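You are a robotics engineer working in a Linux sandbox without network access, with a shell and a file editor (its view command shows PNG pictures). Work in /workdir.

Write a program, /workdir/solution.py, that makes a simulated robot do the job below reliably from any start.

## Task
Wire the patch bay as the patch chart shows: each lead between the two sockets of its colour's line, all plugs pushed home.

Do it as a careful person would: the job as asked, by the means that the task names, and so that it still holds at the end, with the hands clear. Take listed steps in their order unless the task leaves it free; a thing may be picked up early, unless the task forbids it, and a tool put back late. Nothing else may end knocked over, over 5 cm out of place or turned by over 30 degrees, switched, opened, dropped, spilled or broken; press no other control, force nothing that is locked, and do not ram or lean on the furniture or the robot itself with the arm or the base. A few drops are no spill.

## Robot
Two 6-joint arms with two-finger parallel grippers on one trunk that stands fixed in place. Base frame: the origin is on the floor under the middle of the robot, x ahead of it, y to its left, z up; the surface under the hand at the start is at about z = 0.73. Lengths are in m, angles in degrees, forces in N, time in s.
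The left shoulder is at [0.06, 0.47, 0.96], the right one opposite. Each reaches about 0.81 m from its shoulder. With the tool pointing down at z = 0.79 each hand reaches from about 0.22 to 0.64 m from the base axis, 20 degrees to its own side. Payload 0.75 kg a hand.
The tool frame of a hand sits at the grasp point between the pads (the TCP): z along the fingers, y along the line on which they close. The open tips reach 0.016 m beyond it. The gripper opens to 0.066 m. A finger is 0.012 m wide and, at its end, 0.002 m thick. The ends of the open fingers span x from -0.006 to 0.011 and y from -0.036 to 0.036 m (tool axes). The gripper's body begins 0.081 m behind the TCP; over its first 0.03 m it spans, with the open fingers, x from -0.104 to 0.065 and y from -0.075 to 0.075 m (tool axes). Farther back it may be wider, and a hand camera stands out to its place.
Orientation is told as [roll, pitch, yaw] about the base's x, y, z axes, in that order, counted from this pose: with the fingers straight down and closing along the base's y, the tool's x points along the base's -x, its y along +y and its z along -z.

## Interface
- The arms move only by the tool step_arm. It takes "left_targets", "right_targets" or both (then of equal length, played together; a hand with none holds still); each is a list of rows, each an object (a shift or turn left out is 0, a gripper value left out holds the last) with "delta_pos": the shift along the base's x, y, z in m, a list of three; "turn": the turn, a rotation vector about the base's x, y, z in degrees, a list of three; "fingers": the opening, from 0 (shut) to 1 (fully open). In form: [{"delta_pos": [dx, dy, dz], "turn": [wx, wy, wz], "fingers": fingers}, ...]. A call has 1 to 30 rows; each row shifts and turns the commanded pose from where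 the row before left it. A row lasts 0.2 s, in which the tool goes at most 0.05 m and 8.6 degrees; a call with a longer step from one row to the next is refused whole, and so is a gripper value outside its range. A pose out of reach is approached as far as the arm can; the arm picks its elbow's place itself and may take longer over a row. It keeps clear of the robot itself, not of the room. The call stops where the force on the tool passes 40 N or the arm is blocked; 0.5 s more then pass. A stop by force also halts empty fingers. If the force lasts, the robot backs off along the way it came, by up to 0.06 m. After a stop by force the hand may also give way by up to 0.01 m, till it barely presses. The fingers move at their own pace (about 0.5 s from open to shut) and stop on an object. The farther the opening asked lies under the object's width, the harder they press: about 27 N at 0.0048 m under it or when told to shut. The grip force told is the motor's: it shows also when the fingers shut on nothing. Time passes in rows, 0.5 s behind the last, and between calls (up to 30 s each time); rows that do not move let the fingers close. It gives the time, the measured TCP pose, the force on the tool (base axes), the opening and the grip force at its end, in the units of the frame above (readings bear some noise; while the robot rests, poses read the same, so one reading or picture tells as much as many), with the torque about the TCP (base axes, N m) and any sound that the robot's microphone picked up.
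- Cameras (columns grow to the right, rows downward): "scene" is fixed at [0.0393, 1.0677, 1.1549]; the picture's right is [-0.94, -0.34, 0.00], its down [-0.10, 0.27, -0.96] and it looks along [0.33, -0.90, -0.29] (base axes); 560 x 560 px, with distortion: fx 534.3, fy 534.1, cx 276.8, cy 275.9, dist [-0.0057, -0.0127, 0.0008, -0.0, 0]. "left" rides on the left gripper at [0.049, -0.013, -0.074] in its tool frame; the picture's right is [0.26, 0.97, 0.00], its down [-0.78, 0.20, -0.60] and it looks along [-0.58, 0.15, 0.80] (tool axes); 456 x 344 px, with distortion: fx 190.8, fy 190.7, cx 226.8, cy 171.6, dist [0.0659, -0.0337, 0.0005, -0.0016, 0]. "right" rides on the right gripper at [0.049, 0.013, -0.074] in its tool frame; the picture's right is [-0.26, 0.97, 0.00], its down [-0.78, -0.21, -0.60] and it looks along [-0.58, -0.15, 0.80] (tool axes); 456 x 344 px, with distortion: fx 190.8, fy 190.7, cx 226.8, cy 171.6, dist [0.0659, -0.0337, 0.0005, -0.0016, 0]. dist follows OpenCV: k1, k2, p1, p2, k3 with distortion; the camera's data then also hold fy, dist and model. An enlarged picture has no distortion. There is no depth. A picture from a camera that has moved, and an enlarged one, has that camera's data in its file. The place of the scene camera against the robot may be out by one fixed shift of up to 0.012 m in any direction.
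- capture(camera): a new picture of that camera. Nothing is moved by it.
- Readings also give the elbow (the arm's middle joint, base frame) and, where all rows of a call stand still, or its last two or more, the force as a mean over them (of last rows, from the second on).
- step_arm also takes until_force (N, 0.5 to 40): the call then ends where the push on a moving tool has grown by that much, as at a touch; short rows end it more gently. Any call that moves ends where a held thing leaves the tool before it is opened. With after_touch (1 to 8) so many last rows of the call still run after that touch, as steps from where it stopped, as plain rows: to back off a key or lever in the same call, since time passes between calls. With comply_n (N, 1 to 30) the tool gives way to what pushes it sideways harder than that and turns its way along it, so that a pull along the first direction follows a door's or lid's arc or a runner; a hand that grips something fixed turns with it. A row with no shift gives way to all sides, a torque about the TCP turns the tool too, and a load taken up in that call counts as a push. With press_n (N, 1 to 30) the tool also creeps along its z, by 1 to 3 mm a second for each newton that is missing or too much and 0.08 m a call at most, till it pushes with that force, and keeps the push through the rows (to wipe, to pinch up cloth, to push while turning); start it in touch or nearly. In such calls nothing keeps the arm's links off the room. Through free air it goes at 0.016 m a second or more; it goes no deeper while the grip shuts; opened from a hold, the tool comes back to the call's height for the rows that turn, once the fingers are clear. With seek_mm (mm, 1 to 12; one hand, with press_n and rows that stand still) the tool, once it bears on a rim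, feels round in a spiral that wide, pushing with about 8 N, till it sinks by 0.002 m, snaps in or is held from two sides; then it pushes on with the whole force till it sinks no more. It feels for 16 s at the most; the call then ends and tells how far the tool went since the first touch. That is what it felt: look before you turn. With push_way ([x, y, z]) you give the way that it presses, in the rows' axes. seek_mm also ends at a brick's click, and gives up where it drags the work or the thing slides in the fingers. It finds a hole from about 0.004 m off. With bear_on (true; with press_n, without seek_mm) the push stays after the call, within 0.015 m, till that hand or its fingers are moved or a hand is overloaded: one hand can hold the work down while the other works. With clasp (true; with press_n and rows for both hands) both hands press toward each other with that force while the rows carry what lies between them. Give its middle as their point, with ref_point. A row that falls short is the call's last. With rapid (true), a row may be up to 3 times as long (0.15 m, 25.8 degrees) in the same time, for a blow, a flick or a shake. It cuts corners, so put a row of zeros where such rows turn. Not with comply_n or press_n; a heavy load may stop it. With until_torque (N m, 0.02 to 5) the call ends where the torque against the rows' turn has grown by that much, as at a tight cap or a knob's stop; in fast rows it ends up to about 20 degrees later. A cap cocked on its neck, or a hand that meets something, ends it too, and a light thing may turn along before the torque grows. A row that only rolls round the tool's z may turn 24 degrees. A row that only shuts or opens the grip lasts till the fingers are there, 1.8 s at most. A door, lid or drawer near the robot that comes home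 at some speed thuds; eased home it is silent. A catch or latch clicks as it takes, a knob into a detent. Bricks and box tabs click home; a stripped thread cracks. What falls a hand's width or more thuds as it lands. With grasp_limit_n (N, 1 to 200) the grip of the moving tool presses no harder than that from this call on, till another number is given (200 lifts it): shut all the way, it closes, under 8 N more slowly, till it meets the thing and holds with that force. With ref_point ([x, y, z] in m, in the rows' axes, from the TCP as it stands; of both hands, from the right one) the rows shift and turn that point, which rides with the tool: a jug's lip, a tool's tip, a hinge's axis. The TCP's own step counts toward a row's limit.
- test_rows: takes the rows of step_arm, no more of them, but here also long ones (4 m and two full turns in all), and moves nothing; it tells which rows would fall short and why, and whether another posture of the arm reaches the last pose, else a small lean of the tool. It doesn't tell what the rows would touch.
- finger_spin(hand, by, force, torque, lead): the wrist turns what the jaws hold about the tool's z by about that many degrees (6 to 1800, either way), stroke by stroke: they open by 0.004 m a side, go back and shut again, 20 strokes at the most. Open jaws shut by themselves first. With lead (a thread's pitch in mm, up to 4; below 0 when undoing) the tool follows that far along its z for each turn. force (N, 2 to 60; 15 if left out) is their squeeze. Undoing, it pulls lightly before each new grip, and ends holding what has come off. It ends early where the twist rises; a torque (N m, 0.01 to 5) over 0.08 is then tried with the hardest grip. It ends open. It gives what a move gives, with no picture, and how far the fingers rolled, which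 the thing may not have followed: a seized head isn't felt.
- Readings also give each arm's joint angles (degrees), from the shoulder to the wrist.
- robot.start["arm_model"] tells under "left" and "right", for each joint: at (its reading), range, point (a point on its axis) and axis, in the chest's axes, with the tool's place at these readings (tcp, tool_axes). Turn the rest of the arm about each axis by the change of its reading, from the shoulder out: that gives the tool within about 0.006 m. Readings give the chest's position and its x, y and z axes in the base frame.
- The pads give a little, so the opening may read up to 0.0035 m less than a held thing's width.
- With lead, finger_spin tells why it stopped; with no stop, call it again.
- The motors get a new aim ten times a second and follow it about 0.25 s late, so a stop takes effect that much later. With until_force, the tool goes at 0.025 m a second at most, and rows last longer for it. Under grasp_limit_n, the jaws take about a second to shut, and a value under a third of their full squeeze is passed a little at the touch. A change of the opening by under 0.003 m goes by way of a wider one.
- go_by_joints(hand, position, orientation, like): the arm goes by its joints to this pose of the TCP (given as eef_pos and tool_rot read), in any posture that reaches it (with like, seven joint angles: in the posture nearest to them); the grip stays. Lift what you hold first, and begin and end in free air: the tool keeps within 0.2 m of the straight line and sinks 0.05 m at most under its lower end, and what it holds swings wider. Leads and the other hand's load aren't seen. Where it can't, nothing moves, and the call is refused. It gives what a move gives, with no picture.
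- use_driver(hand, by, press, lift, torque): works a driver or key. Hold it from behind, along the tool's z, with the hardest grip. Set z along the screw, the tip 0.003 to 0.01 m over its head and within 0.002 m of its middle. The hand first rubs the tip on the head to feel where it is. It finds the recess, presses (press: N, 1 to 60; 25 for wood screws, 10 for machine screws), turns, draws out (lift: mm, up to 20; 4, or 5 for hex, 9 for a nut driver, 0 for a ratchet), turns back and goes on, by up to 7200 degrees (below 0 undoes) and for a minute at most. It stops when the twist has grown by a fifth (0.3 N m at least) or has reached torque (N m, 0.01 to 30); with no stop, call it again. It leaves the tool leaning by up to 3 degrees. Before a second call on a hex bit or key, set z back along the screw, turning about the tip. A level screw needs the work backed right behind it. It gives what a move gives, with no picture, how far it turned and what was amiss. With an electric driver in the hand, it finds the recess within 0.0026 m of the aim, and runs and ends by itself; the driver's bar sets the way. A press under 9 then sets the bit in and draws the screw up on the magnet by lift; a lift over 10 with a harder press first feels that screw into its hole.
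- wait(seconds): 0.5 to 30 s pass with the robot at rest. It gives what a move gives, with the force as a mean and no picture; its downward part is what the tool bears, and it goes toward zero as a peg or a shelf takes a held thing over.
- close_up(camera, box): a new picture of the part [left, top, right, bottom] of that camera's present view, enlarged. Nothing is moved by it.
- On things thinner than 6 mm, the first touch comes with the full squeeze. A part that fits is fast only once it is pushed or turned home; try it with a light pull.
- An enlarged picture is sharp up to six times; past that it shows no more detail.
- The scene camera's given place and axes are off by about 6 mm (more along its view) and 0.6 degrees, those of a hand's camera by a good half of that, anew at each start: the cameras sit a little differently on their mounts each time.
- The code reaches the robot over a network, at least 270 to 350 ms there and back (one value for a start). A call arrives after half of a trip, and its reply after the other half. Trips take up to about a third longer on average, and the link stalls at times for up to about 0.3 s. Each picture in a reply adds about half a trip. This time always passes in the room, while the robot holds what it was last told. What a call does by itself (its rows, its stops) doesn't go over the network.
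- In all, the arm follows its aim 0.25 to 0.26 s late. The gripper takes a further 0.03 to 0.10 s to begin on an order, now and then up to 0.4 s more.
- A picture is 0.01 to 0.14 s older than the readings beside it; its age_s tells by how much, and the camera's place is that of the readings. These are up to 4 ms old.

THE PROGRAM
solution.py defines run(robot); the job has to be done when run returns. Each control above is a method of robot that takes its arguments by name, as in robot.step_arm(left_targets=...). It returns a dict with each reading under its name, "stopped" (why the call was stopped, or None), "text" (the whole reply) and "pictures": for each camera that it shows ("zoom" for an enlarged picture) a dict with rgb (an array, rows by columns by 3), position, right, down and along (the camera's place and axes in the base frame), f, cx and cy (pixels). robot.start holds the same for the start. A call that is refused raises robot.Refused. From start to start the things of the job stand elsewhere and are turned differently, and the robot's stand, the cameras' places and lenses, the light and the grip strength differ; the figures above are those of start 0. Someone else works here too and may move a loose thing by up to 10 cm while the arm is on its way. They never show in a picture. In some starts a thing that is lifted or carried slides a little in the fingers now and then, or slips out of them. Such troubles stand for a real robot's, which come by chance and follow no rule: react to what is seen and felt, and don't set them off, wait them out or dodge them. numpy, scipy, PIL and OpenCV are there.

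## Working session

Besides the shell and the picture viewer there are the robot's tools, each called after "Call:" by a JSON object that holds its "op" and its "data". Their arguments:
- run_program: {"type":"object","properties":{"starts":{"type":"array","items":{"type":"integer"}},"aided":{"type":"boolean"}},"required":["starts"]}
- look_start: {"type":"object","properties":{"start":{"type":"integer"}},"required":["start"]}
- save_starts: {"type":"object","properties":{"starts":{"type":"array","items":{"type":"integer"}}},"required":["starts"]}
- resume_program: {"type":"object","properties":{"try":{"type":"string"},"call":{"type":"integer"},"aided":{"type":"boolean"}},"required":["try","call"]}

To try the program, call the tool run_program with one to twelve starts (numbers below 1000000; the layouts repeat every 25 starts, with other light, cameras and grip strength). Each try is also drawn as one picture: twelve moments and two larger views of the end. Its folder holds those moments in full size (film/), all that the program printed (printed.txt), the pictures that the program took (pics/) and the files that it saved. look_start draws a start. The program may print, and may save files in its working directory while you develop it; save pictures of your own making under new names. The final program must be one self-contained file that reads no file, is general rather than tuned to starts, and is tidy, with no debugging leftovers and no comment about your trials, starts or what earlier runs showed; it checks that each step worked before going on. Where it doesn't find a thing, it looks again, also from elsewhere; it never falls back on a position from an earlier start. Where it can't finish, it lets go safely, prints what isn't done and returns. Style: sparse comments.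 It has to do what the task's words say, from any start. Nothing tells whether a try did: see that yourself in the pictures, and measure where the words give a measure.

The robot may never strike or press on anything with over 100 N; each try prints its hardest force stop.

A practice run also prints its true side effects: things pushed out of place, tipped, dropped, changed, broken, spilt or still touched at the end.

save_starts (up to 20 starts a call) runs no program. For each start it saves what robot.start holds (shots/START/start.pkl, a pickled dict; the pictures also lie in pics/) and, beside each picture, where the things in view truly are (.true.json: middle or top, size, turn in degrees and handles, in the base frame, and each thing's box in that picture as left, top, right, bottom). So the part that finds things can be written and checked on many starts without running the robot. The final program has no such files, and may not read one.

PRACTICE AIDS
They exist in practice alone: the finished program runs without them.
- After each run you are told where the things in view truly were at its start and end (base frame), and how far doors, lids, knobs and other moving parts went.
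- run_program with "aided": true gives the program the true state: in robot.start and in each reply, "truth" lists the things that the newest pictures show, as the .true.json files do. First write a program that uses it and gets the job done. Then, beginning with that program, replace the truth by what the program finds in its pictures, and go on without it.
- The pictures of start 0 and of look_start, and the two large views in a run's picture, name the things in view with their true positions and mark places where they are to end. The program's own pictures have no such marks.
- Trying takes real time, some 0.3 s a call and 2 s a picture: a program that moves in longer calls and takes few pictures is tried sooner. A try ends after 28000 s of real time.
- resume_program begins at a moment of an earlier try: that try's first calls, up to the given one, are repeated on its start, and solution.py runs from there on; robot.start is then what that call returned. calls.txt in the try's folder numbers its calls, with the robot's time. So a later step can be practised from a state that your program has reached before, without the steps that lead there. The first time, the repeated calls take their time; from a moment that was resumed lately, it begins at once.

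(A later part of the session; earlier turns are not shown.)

Call:
{"op": "run_program", "data": {"starts": [1,2,3,5,7,9,11,12,15,18,20,23], "aided": true}}

```text
start 1: the program ran to its end; ended at 107 s after 87 calls; force stops 0; side effects: none; picture: runs/007_start1/film.png
truly, at the start (base frame, m): red patch lead middle [0.439, 0.331, 0.733]; red patch plug middle [0.447, 0.23, 0.737], turned 172.0 degrees; red patch plug middle [0.404, 0.236, 0.737], turned 172.0 degrees; yellow patch lead middle [0.332, -0.284, 0.733]; yellow patch plug middle [0.29, -0.193, 0.737], turned 12.0 degrees; yellow patch plug middle [0.332, -0.182, 0.737], turned 12.0 degrees; green patch lead middle [0.505, 0.339, 0.733]; green patch plug middle [0.527, 0.24, 0.737], turned -180.0 degrees; green patch plug middle [0.483, 0.24, 0.737], turned -180.0 degrees; blue patch lead middle [0.358, -0.299, 0.735]; blue patch plug middle [0.392, -0.204, 0.737], turned -30.0 degrees; blue patch plug middle [0.425, -0.224, 0.737], turned -30.0 degrees; orange patch lead middle [0.412, 0.229, 0.735]; orange patch plug middle [0.451, 0.134, 0.737], turned -178.0 degrees; orange patch plug middle [0.407, 0.132, 0.737], turned -178.0 degrees; white patch lead middle [0.371, 0.09, 0.733]
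truly, at the end (base frame, m): red patch lead middle [0.439, 0.331, 0.733]; red patch plug middle [0.447, 0.23, 0.737], turned 172.0 degrees; red patch plug middle [0.404, 0.236, 0.737], turned 172.0 degrees; yellow patch lead middle [0.332, -0.284, 0.733]; yellow patch plug middle [0.29, -0.193, 0.737], turned 12.0 degrees; yellow patch plug middle [0.332, -0.182, 0.737], turned 12.0 degrees; green patch lead middle [0.505, 0.339, 0.733]; green patch plug middle [0.527, 0.24, 0.737], turned -180.0 degrees; green patch plug middle [0.483, 0.24, 0.737], turned -180.0 degrees; blue patch lead middle [0.358, -0.299, 0.735]; blue patch plug middle [0.392, -0.204, 0.737], turned -30.0 degrees; blue patch plug middle [0.425, -0.224, 0.737], turned -30.0 degrees; orange patch lead middle [0.412, 0.229, 0.735]; orange patch plug middle [0.451, 0.134, 0.737], turned -178.0 degrees; orange patch plug middle [0.407, 0.132, 0.737], turned -178.0 degrees; white patch lead middle [0.371, 0.09, 0.733]
tabA [-0.0024 -0.0018 -0.0024] 40.975499631019645
tabB [ 0.0004 -0.0012 -0.0019] 39.69315860481194
tabC [-0.0008  0.0002 -0.0021] 26.608978733467573
bay [ 0.0007  0.001  -0.0002] 31.147852374830507
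chart [0.0026 0.0019 0.0076] 13.086022681990045
[[0.3, -0.5, -0.6, np.float64(0.3)], [0.5, -2.1, 2.2, np.float64(0.5)], [0.6, -0.9, 1.9, np.float64(0.3)], [0.1, -0.1, 0.9, np.float64(0.3)]]
[[0.7, 0.6, 1.3, np.float64(0.7)], [-0.1, 1.2, -1.5, np.float64(0.4)], [-0.3, 1.5, -1.9, np.float64(0.6)], [0.6, -0.6, 0.3, np.float64(0.2)]]
[[0.9, 0.1, 0.6, np.float64(0.5)], [-0.6, 0.8, -0.4, np.float64(0.2)], [0.3, -0.6, 0.9, np.float64(0.3)], [-0.9, -0.7, -0.0, np.float64(0.4)]]
[[-1.2, 0.8, -1.0, np.float64(0.4)], [-0.9, 1.0, -0.8, np.float64(0.4)], [0.8, -0.6, 0.8, np.float64(0.4)], [1.3, -0.5, 1.1, np.float64(0.3)]]
zero [[0.8, 0.5, 0.4], [0.7, 0.6, 0.3], [0.6, 0.7, 0.2], [0.5, 0.8, 0.1]]
tabA [ 0.001   0.0002 -0.0024] 40.96863462552536
tabB [-0.0019  0.0009 -0.0028] 39.69043687186432
tabC [ 0.0009 -0.0004 -0.0021] 26.60230214968692
bay [-0.0005  0.0004 -0.0003] 31.136632430045978
[[0.1, 1.2, 1.2, np.float64(0.3)], [1.5, 1.3, 0.7, np.float64(0.2)], [1.1, -0.6, -0.4, np.float64(0.2)], [0.5, -0.7, -0.9, np.float64(0.2)]]
[[-0.2, -1.2, -0.1, np.float64(0.2)], [-0.0, -0.4, -0.7, np.float64(0.0)], [0.1, 0.6, 0.5, np.float64(0.1)], [0.1, 1.6, -0.7, np.float64(0.4)]]
[[0.7, -0.4, -1.3, np.float64(0.3)], [0.5, -0.0, 0.7, np.float64(0.4)], [0.9, 2.0, 1.2, np.float64(0.3)], [-0.8, 0.8, -0.3, np.float64(0.2)]]
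[[-0.6, -0.6, 0.9, np.float64(0.2)], [0.7, 1.3, 1.3, np.float64(0.4)], [-0.1, 0.1, -0.8, np.float64(0.2)], [-0.3, -0.9, -0.9, np.float64(0.3)]]
zero [[-0.8, -0.9, -1.0], [-0.8, -1.1, -1.0], [-0.8, -1.2, -0.9], [-0.8, -1.3, -0.8]]

start 2: the program ran to its end; ended at 104 s after 87 calls; force stops 0; side effects: none; picture: runs/007_start2/film.png
truly, at the start (base frame, m): red patch lead middle [0.402, 0.135, 0.733]; red patch plug middle [0.435, 0.039, 0.737], turned -174.0 degrees; red patch plug middle [0.391, 0.034, 0.737], turned -174.0 degrees; yellow patch lead middle [0.305, -0.378, 0.733]; yellow patch plug middle [0.288, -0.278, 0.737], turned -3.0 degrees; yellow patch plug middle [0.332, -0.281, 0.737], turned -3.0 degrees; green patch lead middle [0.498, 0.228, 0.733]; green patch plug middle [0.509, 0.127, 0.737], turned 174.0 degrees; green patch plug middle [0.465, 0.132, 0.737], turned 174.0 degrees; blue patch lead middle [0.468, -0.301, 0.733]; blue patch plug middle [0.407, -0.22, 0.737], turned 24.0 degrees; blue patch plug middle [0.447, -0.202, 0.737], turned 24.0 degrees; orange patch lead middle [0.277, 0.196, 0.733]; orange patch plug middle [0.336, 0.114, 0.737], turned -157.0 degrees; orange patch plug middle [0.295, 0.097, 0.737], turned -157.0 degrees; white patch lead middle [0.325, 0.05, 0.733]
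truly, at the end (base frame, m): red patch lead middle [0.402, 0.135, 0.733]; red patch plug middle [0.435, 0.039, 0.737], turned -174.0 degrees; red patch plug middle [0.391, 0.034, 0.737], turned -174.0 degrees; yellow patch lead middle [0.305, -0.378, 0.733]; yellow patch plug middle [0.288, -0.278, 0.737], turned -3.0 degrees; yellow patch plug middle [0.332, -0.281, 0.737], turned -3.0 degrees; green patch lead middle [0.498, 0.228, 0.733]; green patch plug middle [0.509, 0.127, 0.737], turned 174.0 degrees; green patch plug middle [0.465, 0.132, 0.737], turned 174.0 degrees; blue patch lead middle [0.468, -0.301, 0.733]; blue patch plug middle [0.407, -0.22, 0.737], turned 24.0 degrees; blue patch plug middle [0.447, -0.202, 0.737], turned 24.0 degrees; orange patch plug middle [0.336, 0.114, 0.737], turned -157.0 degrees; orange patch plug middle [0.295, 0.097, 0.737], turned -157.0 degrees; white patch lead middle [0.325, 0.05, 0.733]; white patch plug middle [0.341, -0.042, 0.737], turned -174.0 degrees
tabA [ 0.0001  0.0005 -0.0032] 40.9747295916649
tabB [-0.0001 -0.0002 -0.0003] 39.68938980740824
tabC [ 0.0013  0.0008 -0.0027] 26.580073979686624
bay [-0.0006  0.0017 -0.0003] 31.113240070550454
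chart [-0.0009 -0.0025  0.0066] 13.060967812955582
[[1.4, 0.1, -0.8, np.float64(0.5)], [1.5, -0.6, 1.4, np.float64(0.4)], [-0.7, 0.7, -0.1, np.float64(0.2)], [-0.5, 0.8, 0.1, np.float64(0.2)]]
[[0.3, -0.3, 0.8, np.float64(0.6)], [0.3, 0.8, 0.7, np.float64(0.2)], [-0.1, -0.3, 0.1, np.float64(0.3)], [0.6, 0.0, 0.6, np.float64(0.2)]]
[[1.0, 0.6, 0.8, np.float64(0.4)], [0.7, 0.1, 0.8, np.float64(0.4)], [0.3, -1.2, 0.2, np.float64(0.4)], [-0.9, -0.5, -0.7, np.float64(0.3)]]
[[-1.4, 0.8, -3.1, np.float64(0.5)], [0.1, 0.2, 0.0, np.float64(0.3)], [0.1, -1.3, 1.2, np.float64(0.5)], [0.2, 0.7, 0.7, np.float64(0.2)]]
zero [[-0.0, 1.4, 0.6], [0.0, 1.4, 0.5], [-0.1, 1.8, 0.4], [-0.1, 1.9, 0.4]]
tabA [ 0.0003  0.0015 -0.0019] 40.968790570826094
tabB [-0.001   0.001  -0.0002] 39.696926082630256
tabC [ 0.0013 -0.0013 -0.0033] 26.606666122878202
bay [-0.0002  0.0005  0.0009] 31.1471005947525
[[-2.3, -0.7, 0.2, np.float64(0.4)], [0.6, 0.3, -0.0, np.float64(0.3)], [1.4, 1.3, -0.1, np.float64(0.4)], [0.4, 0.8, -0.3, np.float64(0.3)]]
[[-0.8, -0.8, 0.9, np.float64(0.4)], [-0.6, -0.0, -1.0, np.float64(0.3)], [0.8, 1.6, -0.7, np.float64(0.3)], [0.7, -0.0, -0.4, np.float64(0.1)]]
[[1.0, 1.1, 2.2, np.float64(0.3)], [-0.5, -0.4, 0.7, np.float64(0.2)], [-1.1, -1.7, -0.8, np.float64(0.3)], [0.2, 0.6, -0.6, np.float64(0.3)]]
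[[-0.5, -0.2, -0.8, np.float64(0.3)], [1.3, -0.1, 0.3, np.float64(0.4)], [0.3, 1.3, 0.0, np.float64(0.5)], [-0.4, -0.3, -0.1, np.float64(0.2)]]
zero [[-0.5, -0.4, -0.1], [-0.6, -0.5, -0.1], [-0.7, -0.6, 0.0], [-0.8, -0.7, 0.0]]

start 3: the program ran to its end; ended at 108 s after 87 calls; force stops 0; side effects: none; picture: runs/007_start3/film.png
truly, at the start (base frame, m): red patch lead middle [0.353, 0.287, 0.733]; red patch plug middle [0.359, 0.187, 0.737], turned 173.0 degrees; red patch plug middle [0.315, 0.192, 0.737], turned 173.0 degrees; yellow patch lead middle [0.302, -0.232, 0.734]; yellow patch plug middle [0.264, -0.136, 0.737], turned 9.0 degrees; yellow patch plug middle [0.307, -0.133, 0.737], turned 12.0 degrees; green patch lead middle [0.452, 0.385, 0.733]; green patch plug middle [0.473, 0.286, 0.737], turned 180.0 degrees; green patch plug middle [0.429, 0.287, 0.737], turned 180.0 degrees; blue patch lead middle [0.357, -0.197, 0.736]; blue patch plug middle [0.35, -0.097, 0.737], turned -10.0 degrees; blue patch plug middle [0.394, -0.101, 0.737], turned -9.0 degrees; orange patch lead middle [0.297, 0.432, 0.733]; orange patch plug middle [0.323, 0.334, 0.737], turned -178.0 degrees; orange patch plug middle [0.279, 0.332, 0.737], turned -177.0 degrees; white patch lead middle [0.409, 0.185, 0.733]
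truly, at the end (base frame, m): red patch lead middle [0.353, 0.287, 0.733]; red patch plug middle [0.359, 0.187, 0.737], turned 173.0 degrees; red patch plug middle [0.315, 0.192, 0.737], turned 173.0 degrees; yellow patch lead middle [0.302, -0.232, 0.734]; yellow patch plug middle [0.307, -0.133, 0.737], turned 12.0 degrees; green patch lead middle [0.452, 0.385, 0.733]; green patch plug middle [0.473, 0.286, 0.737], turned 180.0 degrees; green patch plug middle [0.429, 0.287, 0.737], turned 180.0 degrees; blue patch lead middle [0.357, -0.197, 0.736]; blue patch plug middle [0.35, -0.097, 0.737], turned -10.0 degrees; blue patch plug middle [0.394, -0.101, 0.737], turned -9.0 degrees; orange patch lead middle [0.297, 0.432, 0.733]; orange patch plug middle [0.323, 0.334, 0.737], turned -178.0 degrees; white patch lead middle [0.409, 0.185, 0.733]; white patch plug middle [0.43, 0.086, 0.737], turned 180.0 degrees; white patch plug middle [0.386, 0.087, 0.737], turned 180.0 degrees
tabA [-0.0023  0.0009  0.0002] 40.916168834933984
tabB [-0.0006 -0.0019 -0.0026] 39.70359699384125
tabC [-0.0002  0.0021 -0.0039] 26.60445092017818
bay [0.0015 0.     0.001 ] 31.13748536240233
chart [ 0.0015 -0.0024  0.0058] 12.979988789847354
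[[0.5, 1.5, 0.5, np.float64(0.4)], [0.6, -0.5, 0.9, np.float64(0.1)], [0.4, -0.5, 0.6, np.float64(0.1)], [-1.0, 0.9, -0.3, np.float64(0.3)]]
[[-0.7, 0.5, -0.3, np.float64(0.2)], [0.5, 1.0, 0.7, np.float64(0.4)], [0.9, -0.5, 0.7, np.float64(0.3)], [0.5, -0.3, -0.4, np.float64(0.3)]]
[[-0.0, 1.3, -0.6, np.float64(0.6)], [-0.2, -0.4, -0.7, np.float64(0.1)], [0.1, -0.9, 0.8, np.float64(0.3)], [0.4, -1.6, 0.1, np.float64(0.4)]]
[[-0.6, -0.3, -0.8, np.float64(0.3)], [-0.8, 1.9, -0.7, np.float64(0.4)], [1.4, 0.0, 1.4, np.float64(0.2)], [-0.0, -1.8, 1.6, np.float64(0.2)]]
zero [[-0.1, -1.7, 1.4], [-0.3, -1.6, 1.2], [-0.2, -1.2, 0.8], [-0.3, -1.1, 0.6]]
tabA [ 0.0001 -0.0004 -0.0047] 40.91036642470496
tabB [ 0.0013 -0.      0.0003] 39.70229250640369
tabC [ 0.0005 -0.0023 -0.0037] 26.600996431246138
bay [-0.0001 -0.0001  0.0005] 31.130765480241386
[[-1.1, -0.3, 1.0, np.float64(0.2)], [0.6, 0.5, -0.6, np.float64(0.2)], [0.5, 2.3, -0.3, np.float64(0.5)], [1.3, -0.0, -0.6, np.float64(0.5)]]
[[1.9, -0.8, 1.2, np.float64(0.4)], [0.5, 0.6, 0.5, np.float64(0.6)], [-1.2, -0.2, -0.3, np.float64(0.3)], [-0.9, 0.4, -0.6, np.float64(0.7)]]
[[0.5, -0.8, -1.5, np.float64(0.4)], [0.1, 0.2, -0.0, np.float64(0.2)], [0.4, 0.3, 0.4, np.float64(0.5)], [-1.0, -0.0, 0.1, np.float64(0.3)]]
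[[-1.1, 0.2, 1.1, np.float64(0.2)], [0.1, 1.0, 0.4, np.float64(0.4)], [-0.6, -0.8, -1.0, np.float64(0.3)], [-0.6, 0.1, -1.2, np.float64(0.5)]]
zero [[-0.3, 0.2, -1.0], [-0.1, 0.4, -0.7], [0.2, 0.6, -0.5], [0.4, 0.8, -0.2]]

start 5: the program ran to its end; ended at 111 s after 87 calls; force stops 0; side effects: none; picture: runs/007_start5/film.png
truly, at the start (base frame, m): red patch lead middle [0.38, 0.194, 0.733]; red patch plug middle [0.394, 0.093, 0.737], turned 175.0 degrees; red patch plug middle [0.35, 0.097, 0.737], turned 175.0 degrees; yellow patch lead middle [0.258, -0.422, 0.733]; yellow patch plug middle [0.258, -0.321, 0.737], turned -12.0 degrees; yellow patch plug middle [0.301, -0.33, 0.737], turned -12.0 degrees; green patch lead middle [0.455, 0.239, 0.733]; green patch plug middle [0.477, 0.14, 0.737], turned -180.0 degrees; green patch plug middle [0.433, 0.14, 0.737], turned -180.0 degrees; blue patch lead middle [0.394, -0.376, 0.733]; blue patch plug middle [0.35, -0.285, 0.737], turned 13.0 degrees; blue patch plug middle [0.393, -0.275, 0.737], turned 13.0 degrees; orange patch lead middle [0.294, 0.163, 0.733]; orange patch plug middle [0.292, 0.061, 0.737], turned 166.0 degrees; orange patch plug middle [0.249, 0.072, 0.737], turned 166.0 degrees; white patch lead middle [0.296, 0.006, 0.733]
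truly, at the end (base frame, m): red patch plug middle [0.394, 0.093, 0.737], turned 175.0 degrees; red patch plug middle [0.35, 0.097, 0.737], turned 175.0 degrees; yellow patch lead middle [0.258, -0.422, 0.733]; yellow patch plug middle [0.258, -0.321, 0.737], turned -12.0 degrees; yellow patch plug middle [0.301, -0.33, 0.737], turned -12.0 degrees; green patch lead middle [0.455, 0.239, 0.733]; blue patch lead middle [0.394, -0.376, 0.733]; blue patch plug middle [0.35, -0.285, 0.737], turned 13.0 degrees; blue patch plug middle [0.393, -0.275, 0.737], turned 13.0 degrees; orange patch lead middle [0.294, 0.163, 0.733]; orange patch plug middle [0.292, 0.061, 0.737], turned 166.0 degrees; orange patch plug middle [0.249, 0.072, 0.737], turned 166.0 degrees; white patch lead middle [0.296, 0.006, 0.733]; white patch plug middle [0.372, -0.061, 0.737], turned -144.0 degrees; white patch plug middle [0.337, -0.087, 0.737], turned -144.0 degrees; purple patch lead middle [0.505, -0.456, 0.733]
tabA [-0.0041  0.0018 -0.004 ] 40.98300936238991
tabB [-0.0011 -0.0008 -0.0007] 39.643743237206245
tabC [ 0.0011  0.0024 -0.0038] 26.565355298219394
bay [0.0007 0.0008 0.0006] 31.118200111333508
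chart [ 0.0023 -0.0052  0.0091] 13.036828333585888
[[-0.3, 0.1, 1.3, np.float64(0.7)], [1.3, -0.2, 2.6, np.float64(0.5)], [0.5, -1.2, 1.1, np.float64(0.4)], [-0.5, 0.4, -0.9, np.float64(0.4)]]
[[-1.0, -1.2, -0.9, np.float64(0.4)], [-1.1, 1.0, -1.1, np.float64(0.4)], [0.2, 1.5, 0.4, np.float64(0.3)], [2.1, -0.3, 1.2, np.float64(0.6)]]
[[0.1, 0.2, -1.2, np.float64(0.4)], [0.4, -0.0, -1.4, np.float64(0.2)], [-0.8, 0.8, -0.5, np.float64(0.3)], [-0.0, -1.5, 0.5, np.float64(0.4)]]
[[1.0, -0.8, 1.5, np.float64(0.3)], [-0.0, 1.3, 0.5, np.float64(0.3)], [-0.6, 0.3, -0.4, np.float64(0.2)], [0.2, -0.8, 0.5, np.float64(0.2)]]
zero [[0.2, -1.0, 0.5], [0.3, -1.2, 0.6], [0.4, -1.3, 0.6], [0.5, -1.1, 0.9]]
tabA [ 0.0006  0.0022 -0.0053] 40.97606400972274
tabB [-0.001  -0.001   0.0012] 39.67328568347479
tabC [-0.0001 -0.0006 -0.004 ] 26.600887987060254
bay [ 0.001  -0.0004  0.0009] 31.156308791216667
[[-0.1, -0.2, -0.0, np.float64(0.1)], [1.2, 0.1, -0.5, np.float64(0.4)], [-0.0, -0.4, -1.3, np.float64(0.4)], [-1.7, -0.3, -1.6, np.float64(0.4)]]
[[-0.5, -0.5, -0.0, np.float64(0.4)], [-0.3, 1.0, 0.1, np.float64(0.4)], [-0.8, -1.1, -0.0, np.float64(0.5)], [0.8, 0.4, 0.0, np.float64(0.3)]]
[[2.0, 0.7, -0.8, np.float64(0.1)], [-0.4, 0.3, 0.8, np.float64(0.2)], [-1.3, -0.3, 1.0, np.float64(0.3)], [0.2, -0.2, -0.6, np.float64(0.2)]]
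[[-1.1, 0.2, -0.0, np.float64(0.3)], [1.3, 1.2, 0.1, np.float64(0.4)], [0.8, -0.6, -0.6, np.float64(0.4)], [1.5, -0.2, -0.5, np.float64(0.1)]]
zero [[1.4, -0.3, -0.5], [1.3, -0.3, -0.5], [1.2, -0.4, -0.5], [1.1, -0.5, -0.5]]

start 7: the program ran to its end; ended at 95 s after 87 calls; force stops 0; side effects: none; picture: runs/007_start7/film.png
truly, at the start (base frame, m): red patch lead middle [0.435, 0.091, 0.733]; red patch plug middle [0.471, -0.004, 0.737], turned -175.0 degrees; red patch plug middle [0.427, -0.008, 0.737], turned -175.0 degrees; yellow patch lead middle [0.336, -0.425, 0.733]; yellow patch plug middle [0.315, -0.326, 0.737], turned -1.0 degrees; yellow patch plug middle [0.359, -0.327, 0.737], turned -1.0 degrees; green patch lead middle [0.496, 0.184, 0.733]; green patch plug middle [0.516, 0.085, 0.737], turned 179.0 degrees; green patch plug middle [0.472, 0.086, 0.737], turned 179.0 degrees; blue patch lead middle [0.435, -0.41, 0.733]; blue patch plug middle [0.4, -0.315, 0.737], turned 8.0 degrees; blue patch plug middle [0.443, -0.309, 0.737], turned 8.0 degrees; orange patch lead middle [0.361, 0.148, 0.733]; orange patch plug middle [0.367, 0.047, 0.737], turned 171.0 degrees; orange patch plug middle [0.324, 0.054, 0.737], turned 171.0 degrees; white patch lead middle [0.333, -0.036, 0.733]
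truly, at the end (base frame, m): red patch lead middle [0.435, 0.091, 0.733]; red patch plug middle [0.471, -0.004, 0.737], turned -175.0 degrees; red patch plug middle [0.427, -0.008, 0.737], turned -175.0 degrees; yellow patch lead middle [0.336, -0.425, 0.733]; yellow patch plug middle [0.315, -0.326, 0.737], turned -1.0 degrees; yellow patch plug middle [0.359, -0.327, 0.737], turned -1.0 degrees; green patch lead middle [0.496, 0.184, 0.733]; green patch plug middle [0.516, 0.085, 0.737], turned 179.0 degrees; green patch plug middle [0.472, 0.086, 0.737], turned 179.0 degrees; blue patch lead middle [0.435, -0.41, 0.733]; blue patch plug middle [0.4, -0.315, 0.737], turned 8.0 degrees; blue patch plug middle [0.443, -0.309, 0.737], turned 8.0 degrees; orange patch lead middle [0.361, 0.148, 0.733]; orange patch plug middle [0.367, 0.047, 0.737], turned 171.0 degrees; orange patch plug middle [0.324, 0.054, 0.737], turned 171.0 degrees; white patch lead middle [0.333, -0.036, 0.733]
tabA [-0.0019 -0.0009 -0.0038] 40.96924417556708
tabB [ 0.      0.0003 -0.001 ] 39.686358524436685
tabC [ 0.0005  0.0013 -0.0036] 26.60406441070608
bay [-0.0013 -0.0005  0.0003] 31.154376261490945
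chart [ 0.0036 -0.0024  0.0062] 13.05701878622537
[[-0.2, 1.7, -1.7, np.float64(0.3)], [1.3, -0.7, 1.0, np.float64(0.3)], [0.6, -1.0, 0.2, np.float64(0.6)], [-0.2, -0.1, 0.3, np.float64(0.3)]]
[[0.3, -1.4, 1.3, np.float64(0.3)], [0.4, -0.6, 0.8, np.float64(0.5)], [0.2, 0.3, -0.2, np.float64(0.2)], [-0.1, 1.3, -0.4, np.float64(0.2)]]
[[-0.4, 1.3, 0.3, np.float64(0.5)], [0.6, -0.3, -0.6, np.float64(0.4)], [-0.2, 0.3, -0.0, np.float64(0.5)], [-0.7, -0.5, -0.0, np.float64(0.4)]]
[[-0.3, 0.1, -1.2, np.float64(0.3)], [-0.3, 1.4, -0.7, np.float64(0.4)], [0.7, -0.1, 0.4, np.float64(0.2)], [0.9, -1.1, 1.0, np.float64(0.4)]]
zero [[0.5, -0.6, 1.0], [0.5, -0.7, 1.1], [0.5, -0.8, 1.2], [0.5, -0.9, 1.3]]
tabA [-0.0004  0.0016 -0.0002] 40.97065854567131
tabB [-0.0007 -0.0005 -0.0024] 39.67944570838126
tabC [ 0.0009 -0.0017 -0.004 ] 26.606209695734023
bay [0.0001 0.0006 0.0006] 31.15316371681005
[[0.1, -0.3, -0.2, np.float64(0.5)], [1.2, 0.9, -0.3, np.float64(0.5)], [-0.7, -2.3, -1.1, np.float64(0.8)], [0.5, 0.8, -0.4, np.float64(0.5)]]
[[0.8, -1.3, 0.4, np.float64(0.4)], [-0.4, 1.3, 0.1, np.float64(0.3)], [-1.0, -0.2, -0.3, np.float64(0.5)], [-0.0, 1.2, 0.1, np.float64(0.3)]]
[[1.1, -0.2, -0.7, np.float64(0.5)], [-0.2, -0.0, -0.5, np.float64(0.2)], [0.2, 0.4, 0.6, np.float64(0.1)], [-2.0, -1.2, -1.3, np.float64(0.4)]]
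[[-1.4, -1.2, -0.3, np.float64(0.4)], [0.4, -0.6, 0.3, np.float64(0.4)], [0.8, -0.1, 0.4, np.float64(0.2)], [0.8, 0.9, -0.2, np.float64(0.5)]]
zero [[0.7, 0.8, -0.2], [0.6, 0.8, -0.2], [0.5, 0.8, -0.2], [0.4, 0.7, -0.2]]

start 9: the program ran to its end; ended at 102 s after 87 calls; force stops 0; side effects: none; picture: runs/007_start9/film.png
truly, at the start (base frame, m): red patch lead middle [0.41, 0.264, 0.733]; red patch plug middle [0.436, 0.166, 0.737], turned -178.0 degrees; red patch plug middle [0.392, 0.165, 0.737], turned -178.0 degrees; yellow patch lead middle [0.311, -0.323, 0.733]; yellow patch plug middle [0.287, -0.225, 0.737], turned 1.0 degrees; yellow patch plug middle [0.331, -0.224, 0.737], turned 1.0 degrees; green patch lead middle [0.501, 0.283, 0.733]; green patch plug middle [0.516, 0.183, 0.737], turned 176.0 degrees; green patch plug middle [0.472, 0.186, 0.737], turned 176.0 degrees; blue patch lead middle [0.395, -0.323, 0.733]; blue patch plug middle [0.364, -0.227, 0.737], turned 5.0 degrees; blue patch plug middle [0.408, -0.223, 0.737], turned 5.0 degrees; orange patch lead middle [0.281, 0.247, 0.733]; orange patch plug middle [0.336, 0.163, 0.737], turned -159.0 degrees; orange patch plug middle [0.295, 0.147, 0.737], turned -159.0 degrees; white patch lead middle [0.365, -0.002, 0.733]
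truly, at the end (base frame, m): red patch lead middle [0.41, 0.264, 0.733]; red patch plug middle [0.436, 0.166, 0.737], turned -178.0 degrees; red patch plug middle [0.392, 0.165, 0.737], turned -178.0 degrees; yellow patch lead middle [0.311, -0.323, 0.733]; yellow patch plug middle [0.287, -0.225, 0.737], turned 1.0 degrees; yellow patch plug middle [0.331, -0.224, 0.737], turned 1.0 degrees; green patch lead middle [0.501, 0.283, 0.733]; green patch plug middle [0.516, 0.183, 0.737], turned 176.0 degrees; green patch plug middle [0.472, 0.186, 0.737], turned 176.0 degrees; blue patch lead middle [0.395, -0.323, 0.733]; blue patch plug middle [0.364, -0.227, 0.737], turned 5.0 degrees; blue patch plug middle [0.408, -0.223, 0.737], turned 5.0 degrees; orange patch lead middle [0.281, 0.247, 0.733]; orange patch plug middle [0.336, 0.163, 0.737], turned -159.0 degrees; orange patch plug middle [0.295, 0.147, 0.737], turned -159.0 degrees; white patch lead middle [0.365, -0.002, 0.733]
tabA [-0.0025  0.0001 -0.0026] 40.94559379368049
tabB [-0.001   0.0006 -0.0023] 39.681102237429954
tabC [ 0.001   0.0008 -0.0035] 26.60433091330099
bay [-0.0008  0.0005 -0.0008] 31.14770503599955
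chart [ 0.0023 -0.0045  0.0088] 13.022691283529355
[[1.2, 2.9, -2.2, np.float64(0.7)], [1.7, 1.0, 0.4, np.float64(0.5)], [-0.2, -1.3, 1.6, np.float64(0.6)], [0.1, -0.5, 1.9, np.float64(0.3)]]
[[0.7, -0.7, 1.0, np.float64(0.4)], [-0.4, 1.6, -0.8, np.float64(0.5)], [0.8, 0.7, -1.4, np.float64(0.2)], [1.1, 0.4, -0.2, np.float64(0.2)]]
[[1.4, -1.1, 1.3, np.float64(0.5)], [0.5, -0.3, 1.2, np.float64(0.2)], [0.2, -0.1, -0.2, np.float64(0.2)], [-0.0, 0.8, -0.9, np.float64(0.2)]]
[[0.1, 1.4, -1.1, np.float64(0.5)], [-0.1, 1.3, -0.4, np.float64(0.4)], [-0.0, 0.2, 0.2, np.float64(0.2)], [-0.6, -1.1, 0.3, np.float64(0.3)]]
zero [[-0.6, -1.2, 0.4], [-0.5, -1.3, 0.6], [-0.5, -1.4, 0.7], [-0.4, -1.5, 0.8]]
tabA [-0.0005  0.0018 -0.0021] 40.94206890185632
tabB [-0.0011 -0.0004 -0.0013] 39.68297343143696
tabC [ 0.0013 -0.0013 -0.0042] 26.59076109803741
bay [-0.0003  0.0003  0.0009] 31.13370366290507
[[-1.4, -0.8, 0.0, np.float64(0.3)], [1.0, 1.2, 1.0, np.float64(0.2)], [1.5, 2.9, 1.2, np.float64(0.4)], [0.7, -1.1, -0.9, np.float64(0.4)]]
[[-0.8, -1.2, 1.0, np.float64(0.4)], [-0.6, 0.3, -0.7, np.float64(0.2)], [0.3, 0.2, -0.2, np.float64(0.4)], [0.5, 0.7, 0.0, np.float64(0.4)]]
[[0.5, 1.7, -0.8, np.float64(0.5)], [-0.6, 0.9, 1.0, np.float64(0.3)], [-0.6, -0.6, 0.6, np.float64(0.4)], [-0.1, 0.3, 0.6, np.float64(0.4)]]
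[[0.3, -2.5, -0.4, np.float64(0.6)], [0.1, 0.7, 0.1, np.float64(0.1)], [1.0, 0.5, 0.3, np.float64(0.4)], [0.5, 1.5, -0.2, np.float64(0.6)]]
zero [[0.5, 1.4, -0.1], [0.5, 1.3, -0.1], [0.4, 1.2, -0.1], [0.4, 1.1, -0.1]]

start 11: the program ran to its end; ended at 106 s after 87 calls; force stops 0; side effects: none; picture: runs/007_start11/film.png
truly, at the start (base frame, m): red patch lead middle [0.414, 0.4, 0.733]; red patch plug middle [0.446, 0.304, 0.737], turned -175.0 degrees; red patch plug middle [0.402, 0.3, 0.737], turned -175.0 degrees; yellow patch lead middle [0.443, -0.126, 0.733]; yellow patch plug middle [0.411, -0.031, 0.737], turned 6.0 degrees; yellow patch plug middle [0.455, -0.026, 0.737], turned 6.0 degrees; green patch lead middle [0.438, 0.257, 0.733]; green patch plug middle [0.453, 0.191, 0.737], turned -147.0 degrees; green patch plug middle [0.416, 0.167, 0.737], turned -147.0 degrees; blue patch lead middle [0.322, -0.223, 0.733]; blue patch plug middle [0.304, -0.123, 0.737], turned -2.0 degrees; blue patch plug middle [0.348, -0.125, 0.737], turned -2.0 degrees; orange patch lead middle [0.28, 0.363, 0.733]; orange patch plug middle [0.343, 0.284, 0.737], turned -154.0 degrees; orange patch plug middle [0.303, 0.265, 0.737], turned -154.0 degrees; white patch lead middle [0.384, 0.156, 0.733]
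truly, at the end (base frame, m): red patch lead middle [0.414, 0.4, 0.733]; red patch plug middle [0.446, 0.304, 0.737], turned -175.0 degrees; red patch plug middle [0.402, 0.3, 0.737], turned -175.0 degrees; yellow patch lead middle [0.443, -0.126, 0.733]; yellow patch plug middle [0.411, -0.031, 0.737], turned 6.0 degrees; yellow patch plug middle [0.455, -0.026, 0.737], turned 6.0 degrees; green patch lead middle [0.438, 0.257, 0.733]; green patch plug middle [0.453, 0.191, 0.737], turned -147.0 degrees; green patch plug middle [0.416, 0.167, 0.737], turned -147.0 degrees; blue patch lead middle [0.322, -0.223, 0.733]; blue patch plug middle [0.348, -0.125, 0.737], turned -2.0 degrees; orange patch plug middle [0.343, 0.284, 0.737], turned -154.0 degrees; white patch lead middle [0.384, 0.156, 0.733]; white patch plug middle [0.41, 0.056, 0.737], turned 165.0 degrees; white patch plug middle [0.367, 0.067, 0.737], turned 165.0 degrees; purple patch lead middle [0.621, -0.295, 0.733]
tabA [-0.0007  0.0014 -0.003 ] 40.960223783746386
tabB [-0.0004  0.0005 -0.001 ] 39.67380214031142
tabC [-0.0015 -0.0001 -0.0041] 26.587834163303228
bay [0.0024 0.0015 0.0007] 31.135051740643085
chart [ 0.002  -0.0042  0.0082] 13.021361929749602
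[[0.2, 0.6, -1.1, np.float64(0.5)], [1.0, -0.7, 1.6, np.float64(0.1)], [0.1, -1.0, 0.5, np.float64(0.6)], [0.1, 1.4, 0.4, np.float64(0.3)]]
[[0.0, 0.7, 0.4, np.float64(0.1)], [-0.8, 1.1, -0.2, np.float64(0.3)], [0.4, 0.6, 0.3, np.float64(0.3)], [1.1, -0.7, 1.3, np.float64(0.1)]]
[[0.2, 0.2, 0.1, np.float64(0.2)], [-0.6, 0.4, -1.0, np.float64(0.0)], [-0.8, 0.6, -0.9, np.float64(0.3)], [1.7, -1.7, 1.5, np.float64(0.2)]]
[[1.6, -2.6, -0.5, np.float64(0.3)], [-0.5, 2.5, -0.2, np.float64(0.3)], [-2.3, 3.0, -0.6, np.float64(0.5)], [0.0, 0.1, 0.3, np.float64(0.2)]]
zero [[0.1, -0.1, 0.4], [0.1, -0.4, 0.5], [-0.2, -0.6, 0.6], [-0.1, -0.8, 0.7]]
tabA [-0.0027  0.0031 -0.0011] 40.94736221109327
tabB [ 0.0002 -0.0008 -0.0032] 39.680212977966804
tabC [ 0.0012 -0.0016 -0.0029] 26.587643365526624
bay [ 0.0008 -0.0003 -0.0015] 31.128920039093465
[[-1.2, 0.7, 0.5, np.float64(0.4)], [0.4, 0.7, 0.0, np.float64(0.3)], [1.3, 2.8, 0.4, np.float64(0.5)], [-1.6, 0.4, -1.2, np.float64(0.3)]]
[[-2.8, -0.8, -0.8, np.float64(0.7)], [-0.8, 1.4, -0.5, np.float64(0.4)], [1.4, 1.4, -0.3, np.float64(0.2)], [0.3, -0.3, -0.6, np.float64(0.2)]]
[[-0.5, 0.4, -0.5, np.float64(0.2)], [-1.4, 0.3, 0.3, np.float64(0.1)], [0.0, -1.7, 0.3, np.float64(0.3)], [0.1, 0.2, -0.1, np.float64(0.3)]]
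[[-0.6, -0.4, 0.4, np.float64(0.1)], [0.2, 0.4, -0.1, np.float64(0.2)], [0.5, 1.8, -0.1, np.float64(0.5)], [0.1, -0.4, -0.7, np.float64(0.5)]]
zero [[0.4, -0.7, -0.6], [0.4, -0.8, -0.6], [0.1, -1.0, -0.6], [0.1, -1.1, -0.6]]

start 12: the program ran to its end; ended at 106 s after 87 calls; force stops 0; side effects: none; picture: runs/007_start12/film.png
truly, at the start (base frame, m): red patch lead middle [0.4, 0.376, 0.733]; red patch plug middle [0.434, 0.281, 0.737], turned -174.0 degrees; red patch plug middle [0.39, 0.276, 0.737], turned -173.0 degrees; yellow patch lead middle [0.315, -0.285, 0.733]; yellow patch plug middle [0.286, -0.188, 0.737], turned 4.0 degrees; yellow patch plug middle [0.33, -0.185, 0.737], turned 4.0 degrees; green patch lead middle [0.411, 0.23, 0.733]; green patch plug middle [0.416, 0.162, 0.737], turned -155.0 degrees; green patch plug middle [0.377, 0.144, 0.737], turned -155.0 degrees; blue patch lead middle [0.403, -0.341, 0.735]; blue patch plug middle [0.392, -0.239, 0.737], turned -4.0 degrees; blue patch plug middle [0.433, -0.247, 0.737], turned -6.0 degrees; orange patch lead middle [0.304, 0.31, 0.733]; orange patch plug middle [0.324, 0.21, 0.737], turned 179.0 degrees; orange patch plug middle [0.28, 0.211, 0.737], turned 179.0 degrees; white patch lead middle [0.441, -0.043, 0.733]
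truly, at the end (base frame, m): red patch lead middle [0.4, 0.376, 0.733]; red patch plug middle [0.434, 0.281, 0.737], turned -174.0 degrees; red patch plug middle [0.39, 0.276, 0.737], turned -173.0 degrees; yellow patch lead middle [0.315, -0.285, 0.733]; yellow patch plug middle [0.286, -0.188, 0.737], turned 4.0 degrees; yellow patch plug middle [0.33, -0.185, 0.737], turned 4.0 degrees; green patch lead middle [0.411, 0.23, 0.733]; green patch plug middle [0.416, 0.162, 0.737], turned -155.0 degrees; green patch plug middle [0.377, 0.144, 0.737], turned -155.0 degrees; blue patch lead middle [0.403, -0.341, 0.735]; blue patch plug middle [0.392, -0.239, 0.737], turned -4.0 degrees; blue patch plug middle [0.433, -0.247, 0.737], turned -6.0 degrees; orange patch lead middle [0.304, 0.31, 0.733]; orange patch plug middle [0.324, 0.21, 0.737], turned 179.0 degrees; orange patch plug middle [0.28, 0.211, 0.737], turned 179.0 degrees; white patch lead middle [0.441, -0.043, 0.733]
tabA [ 0.001   0.0038 -0.0019] 40.97028158944342
tabB [ 0.0003 -0.0005 -0.0017] 39.69047755341582
tabC [ 0.0011  0.0022 -0.0034] 26.614253948233703
bay [ 0.0003 -0.0022  0.0007] 31.154415423382687
chart [ 0.0022 -0.0023  0.0094] 13.083592870523447
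[[-0.9, 3.4, -1.8, np.float64(0.6)], [0.5, 1.3, 0.4, np.float64(0.3)], [0.2, -1.2, 0.3, np.float64(0.5)], [0.4, -0.4, 0.9, np.float64(0.3)]]
[[0.6, -0.8, 1.4, np.float64(0.4)], [0.6, 0.8, 0.4, np.float64(0.1)], [0.2, -0.8, 0.4, np.float64(0.4)], [0.3, 0.1, 0.6, np.float64(0.2)]]
[[0.8, 1.2, 1.0, np.float64(0.2)], [0.7, -0.3, 0.8, np.float64(0.5)], [0.2, -1.3, 0.0, np.float64(0.5)], [-1.3, 0.2, -0.7, np.float64(0.6)]]
[[-0.7, 0.8, -0.8, np.float64(0.5)], [1.1, 0.7, -0.5, np.float64(0.2)], [0.2, 0.7, 0.4, np.float64(0.4)], [0.2, -0.3, -0.1, np.float64(0.2)]]
zero [[0.1, -0.2, -0.1], [-0.0, -0.1, -0.0], [-0.1, -0.1, 0.0], [-0.2, 0.0, 0.0]]
tabA [-0.0009  0.0031 -0.0034] 40.96456224092686
tabB [-0.0013 -0.0009 -0.0005] 39.690283540643776
tabC [-0.001  -0.0022 -0.003 ] 26.59685524574755
bay [-0.0003 -0.0007 -0.0002] 31.134316356196976
[[-1.4, 1.1, -1.1, np.float64(0.5)], [0.3, 1.1, 0.0, np.float64(0.3)], [1.2, -0.0, -0.4, np.float64(0.6)], [1.4, 0.4, -0.3, np.float64(0.3)]]
[[-0.6, -1.5, 1.5, np.float64(0.3)], [0.7, 1.6, 0.1, np.float64(0.6)], [1.3, 2.9, -0.1, np.float64(0.2)], [0.1, 1.0, -0.8, np.float64(0.2)]]
[[1.3, -0.5, 0.0, np.float64(0.3)], [0.6, -0.2, 0.0, np.float64(0.3)], [-0.6, 0.8, 1.0, np.float64(0.4)], [-0.8, 2.4, 1.1, np.float64(0.4)]]
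[[-2.7, 0.6, -1.0, np.float64(0.2)], [1.2, 0.2, 1.0, np.float64(0.4)], [1.9, -1.1, 0.0, np.float64(0.1)], [0.5, -1.3, -0.1, np.float64(0.4)]]
zero [[0.3, -1.1, -0.0], [0.2, -1.1, -0.0], [0.2, -1.0, 0.1], [0.1, -0.9, 0.1]]

start 15: the program ran to its end; ended at 108 s after 87 calls; force stops 0; side effects: none; picture: runs/007_start15/film.png
truly, at the start (base frame, m): red patch lead middle [0.318, 0.237, 0.733]; red patch plug middle [0.377, 0.154, 0.737], turned -158.0 degrees; red patch plug middle [0.336, 0.138, 0.737], turned -157.0 degrees; yellow patch lead middle [0.355, -0.185, 0.733]; yellow patch plug middle [0.356, -0.108, 0.737], turned 14.0 degrees; yellow patch plug middle [0.399, -0.097, 0.737], turned 14.0 degrees; green patch lead middle [0.393, 0.349, 0.733]; green patch plug middle [0.41, 0.249, 0.737], turned 178.0 degrees; green patch plug middle [0.366, 0.251, 0.737], turned 178.0 degrees; blue patch lead middle [0.376, -0.333, 0.735]; blue patch plug middle [0.34, -0.237, 0.737], turned 10.0 degrees; blue patch plug middle [0.376, -0.234, 0.737], turned 11.0 degrees; orange patch lead middle [0.254, 0.267, 0.735]; orange patch plug middle [0.279, 0.17, 0.738], turned -176.0 degrees; orange patch plug middle [0.242, 0.167, 0.737], turned -175.0 degrees; white patch lead middle [0.292, 0.102, 0.733]
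truly, at the end (base frame, m): red patch lead middle [0.318, 0.237, 0.733]; red patch plug middle [0.377, 0.154, 0.737], turned -158.0 degrees; red patch plug middle [0.336, 0.138, 0.737], turned -157.0 degrees; yellow patch lead middle [0.355, -0.185, 0.733]; yellow patch plug middle [0.356, -0.108, 0.737], turned 14.0 degrees; yellow patch plug middle [0.399, -0.097, 0.737], turned 14.0 degrees; green patch lead middle [0.393, 0.349, 0.733]; green patch plug middle [0.41, 0.249, 0.737], turned 178.0 degrees; green patch plug middle [0.366, 0.251, 0.737], turned 178.0 degrees; blue patch lead middle [0.376, -0.333, 0.735]; blue patch plug middle [0.34, -0.237, 0.737], turned 10.0 degrees; blue patch plug middle [0.376, -0.234, 0.737], turned 11.0 degrees; white patch lead middle [0.292, 0.102, 0.733]; white patch plug middle [0.29, 0.0, 0.737], turned 157.0 degrees; purple patch lead middle [0.439, -0.306, 0.733]; purple patch plug middle [0.442, -0.206, 0.737], turned -14.0 degrees
tabA [-0.0035  0.0012  0.0009] 40.94620662319068
tabB [-0.0008 -0.0027 -0.0058] 39.6940455401924
tabC [ 0.0002  0.0036 -0.002 ] 26.624346331762844
bay [ 0.0006 -0.0022 -0.0016] 31.166201588253173
chart [ 0.0016 -0.0013  0.0105] 13.02024075116421
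[[-0.5, 3.3, -0.7, np.float64(0.4)], [1.0, 2.3, 1.2, np.float64(0.4)], [1.0, 0.6, 1.6, np.float64(0.3)], [1.3, 0.4, 1.1, np.float64(0.2)]]
[[-0.4, -1.8, 0.8, np.float64(0.5)], [-1.6, 1.7, -0.9, np.float64(0.6)], [0.5, -0.2, -0.8, np.float64(0.4)], [1.5, 0.2, -0.3, np.float64(0.1)]]
[[-0.3, -0.4, 0.5, np.float64(0.3)], [-0.9, -1.0, -0.0, np.float64(0.2)], [-0.7, 0.7, -0.1, np.float64(0.1)], [0.9, 0.9, -0.3, np.float64(0.3)]]
[[1.3, 0.5, -1.1, np.float64(0.3)], [1.8, -0.8, 1.9, np.float64(0.5)], [-0.1, 0.5, 1.5, np.float64(0.4)], [-0.9, 0.6, 0.5, np.float64(0.3)]]
zero [[-0.9, 0.6, -0.0], [-0.8, 0.4, 0.1], [-0.6, 0.2, 0.2], [-0.5, 0.1, 0.2]]
tabA [ 0.0017  0.0023 -0.0016] 40.95078869427357
tabB [-0.0014 -0.0012 -0.0017] 39.68854693808469
tabC [-0.0023  0.0007 -0.003 ] 26.599039499258218
bay [ 0.0016  0.0007 -0.0013] 31.128191434711027
[[-1.5, -0.3, -1.1, np.float64(0.3)], [0.1, 1.2, 0.2, np.float64(0.3)], [1.1, 0.7, -0.0, np.float64(0.3)], [0.3, -0.7, -0.5, np.float64(0.2)]]
[[0.3, -0.7, 0.2, np.float64(0.2)], [0.6, 0.3, -0.8, np.float64(0.2)], [0.5, 0.6, -0.8, np.float64(0.1)], [-1.1, -1.5, -2.2, np.float64(0.2)]]
[[0.2, -0.9, -1.6, np.float64(0.4)], [-0.9, -0.6, -0.3, np.float64(0.5)], [-0.3, 0.4, 0.7, np.float64(0.3)], [0.1, -0.7, 0.8, np.float64(0.2)]]
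[[0.7, 2.0, 1.5, np.float64(0.2)], [1.2, 1.1, 0.9, np.float64(0.4)], [-0.3, -1.5, -0.7, np.float64(0.4)], [-0.2, 0.1, 0.2, np.float64(0.4)]]
zero [[-0.0, 0.4, 0.5], [-0.0, 0.3, 0.6], [0.1, 0.5, 0.8], [0.1, 0.6, 1.0]]

start 18: the program ran to its end; ended at 101 s after 87 calls; force stops 0; side effects: none; picture: runs/007_start18/film.png
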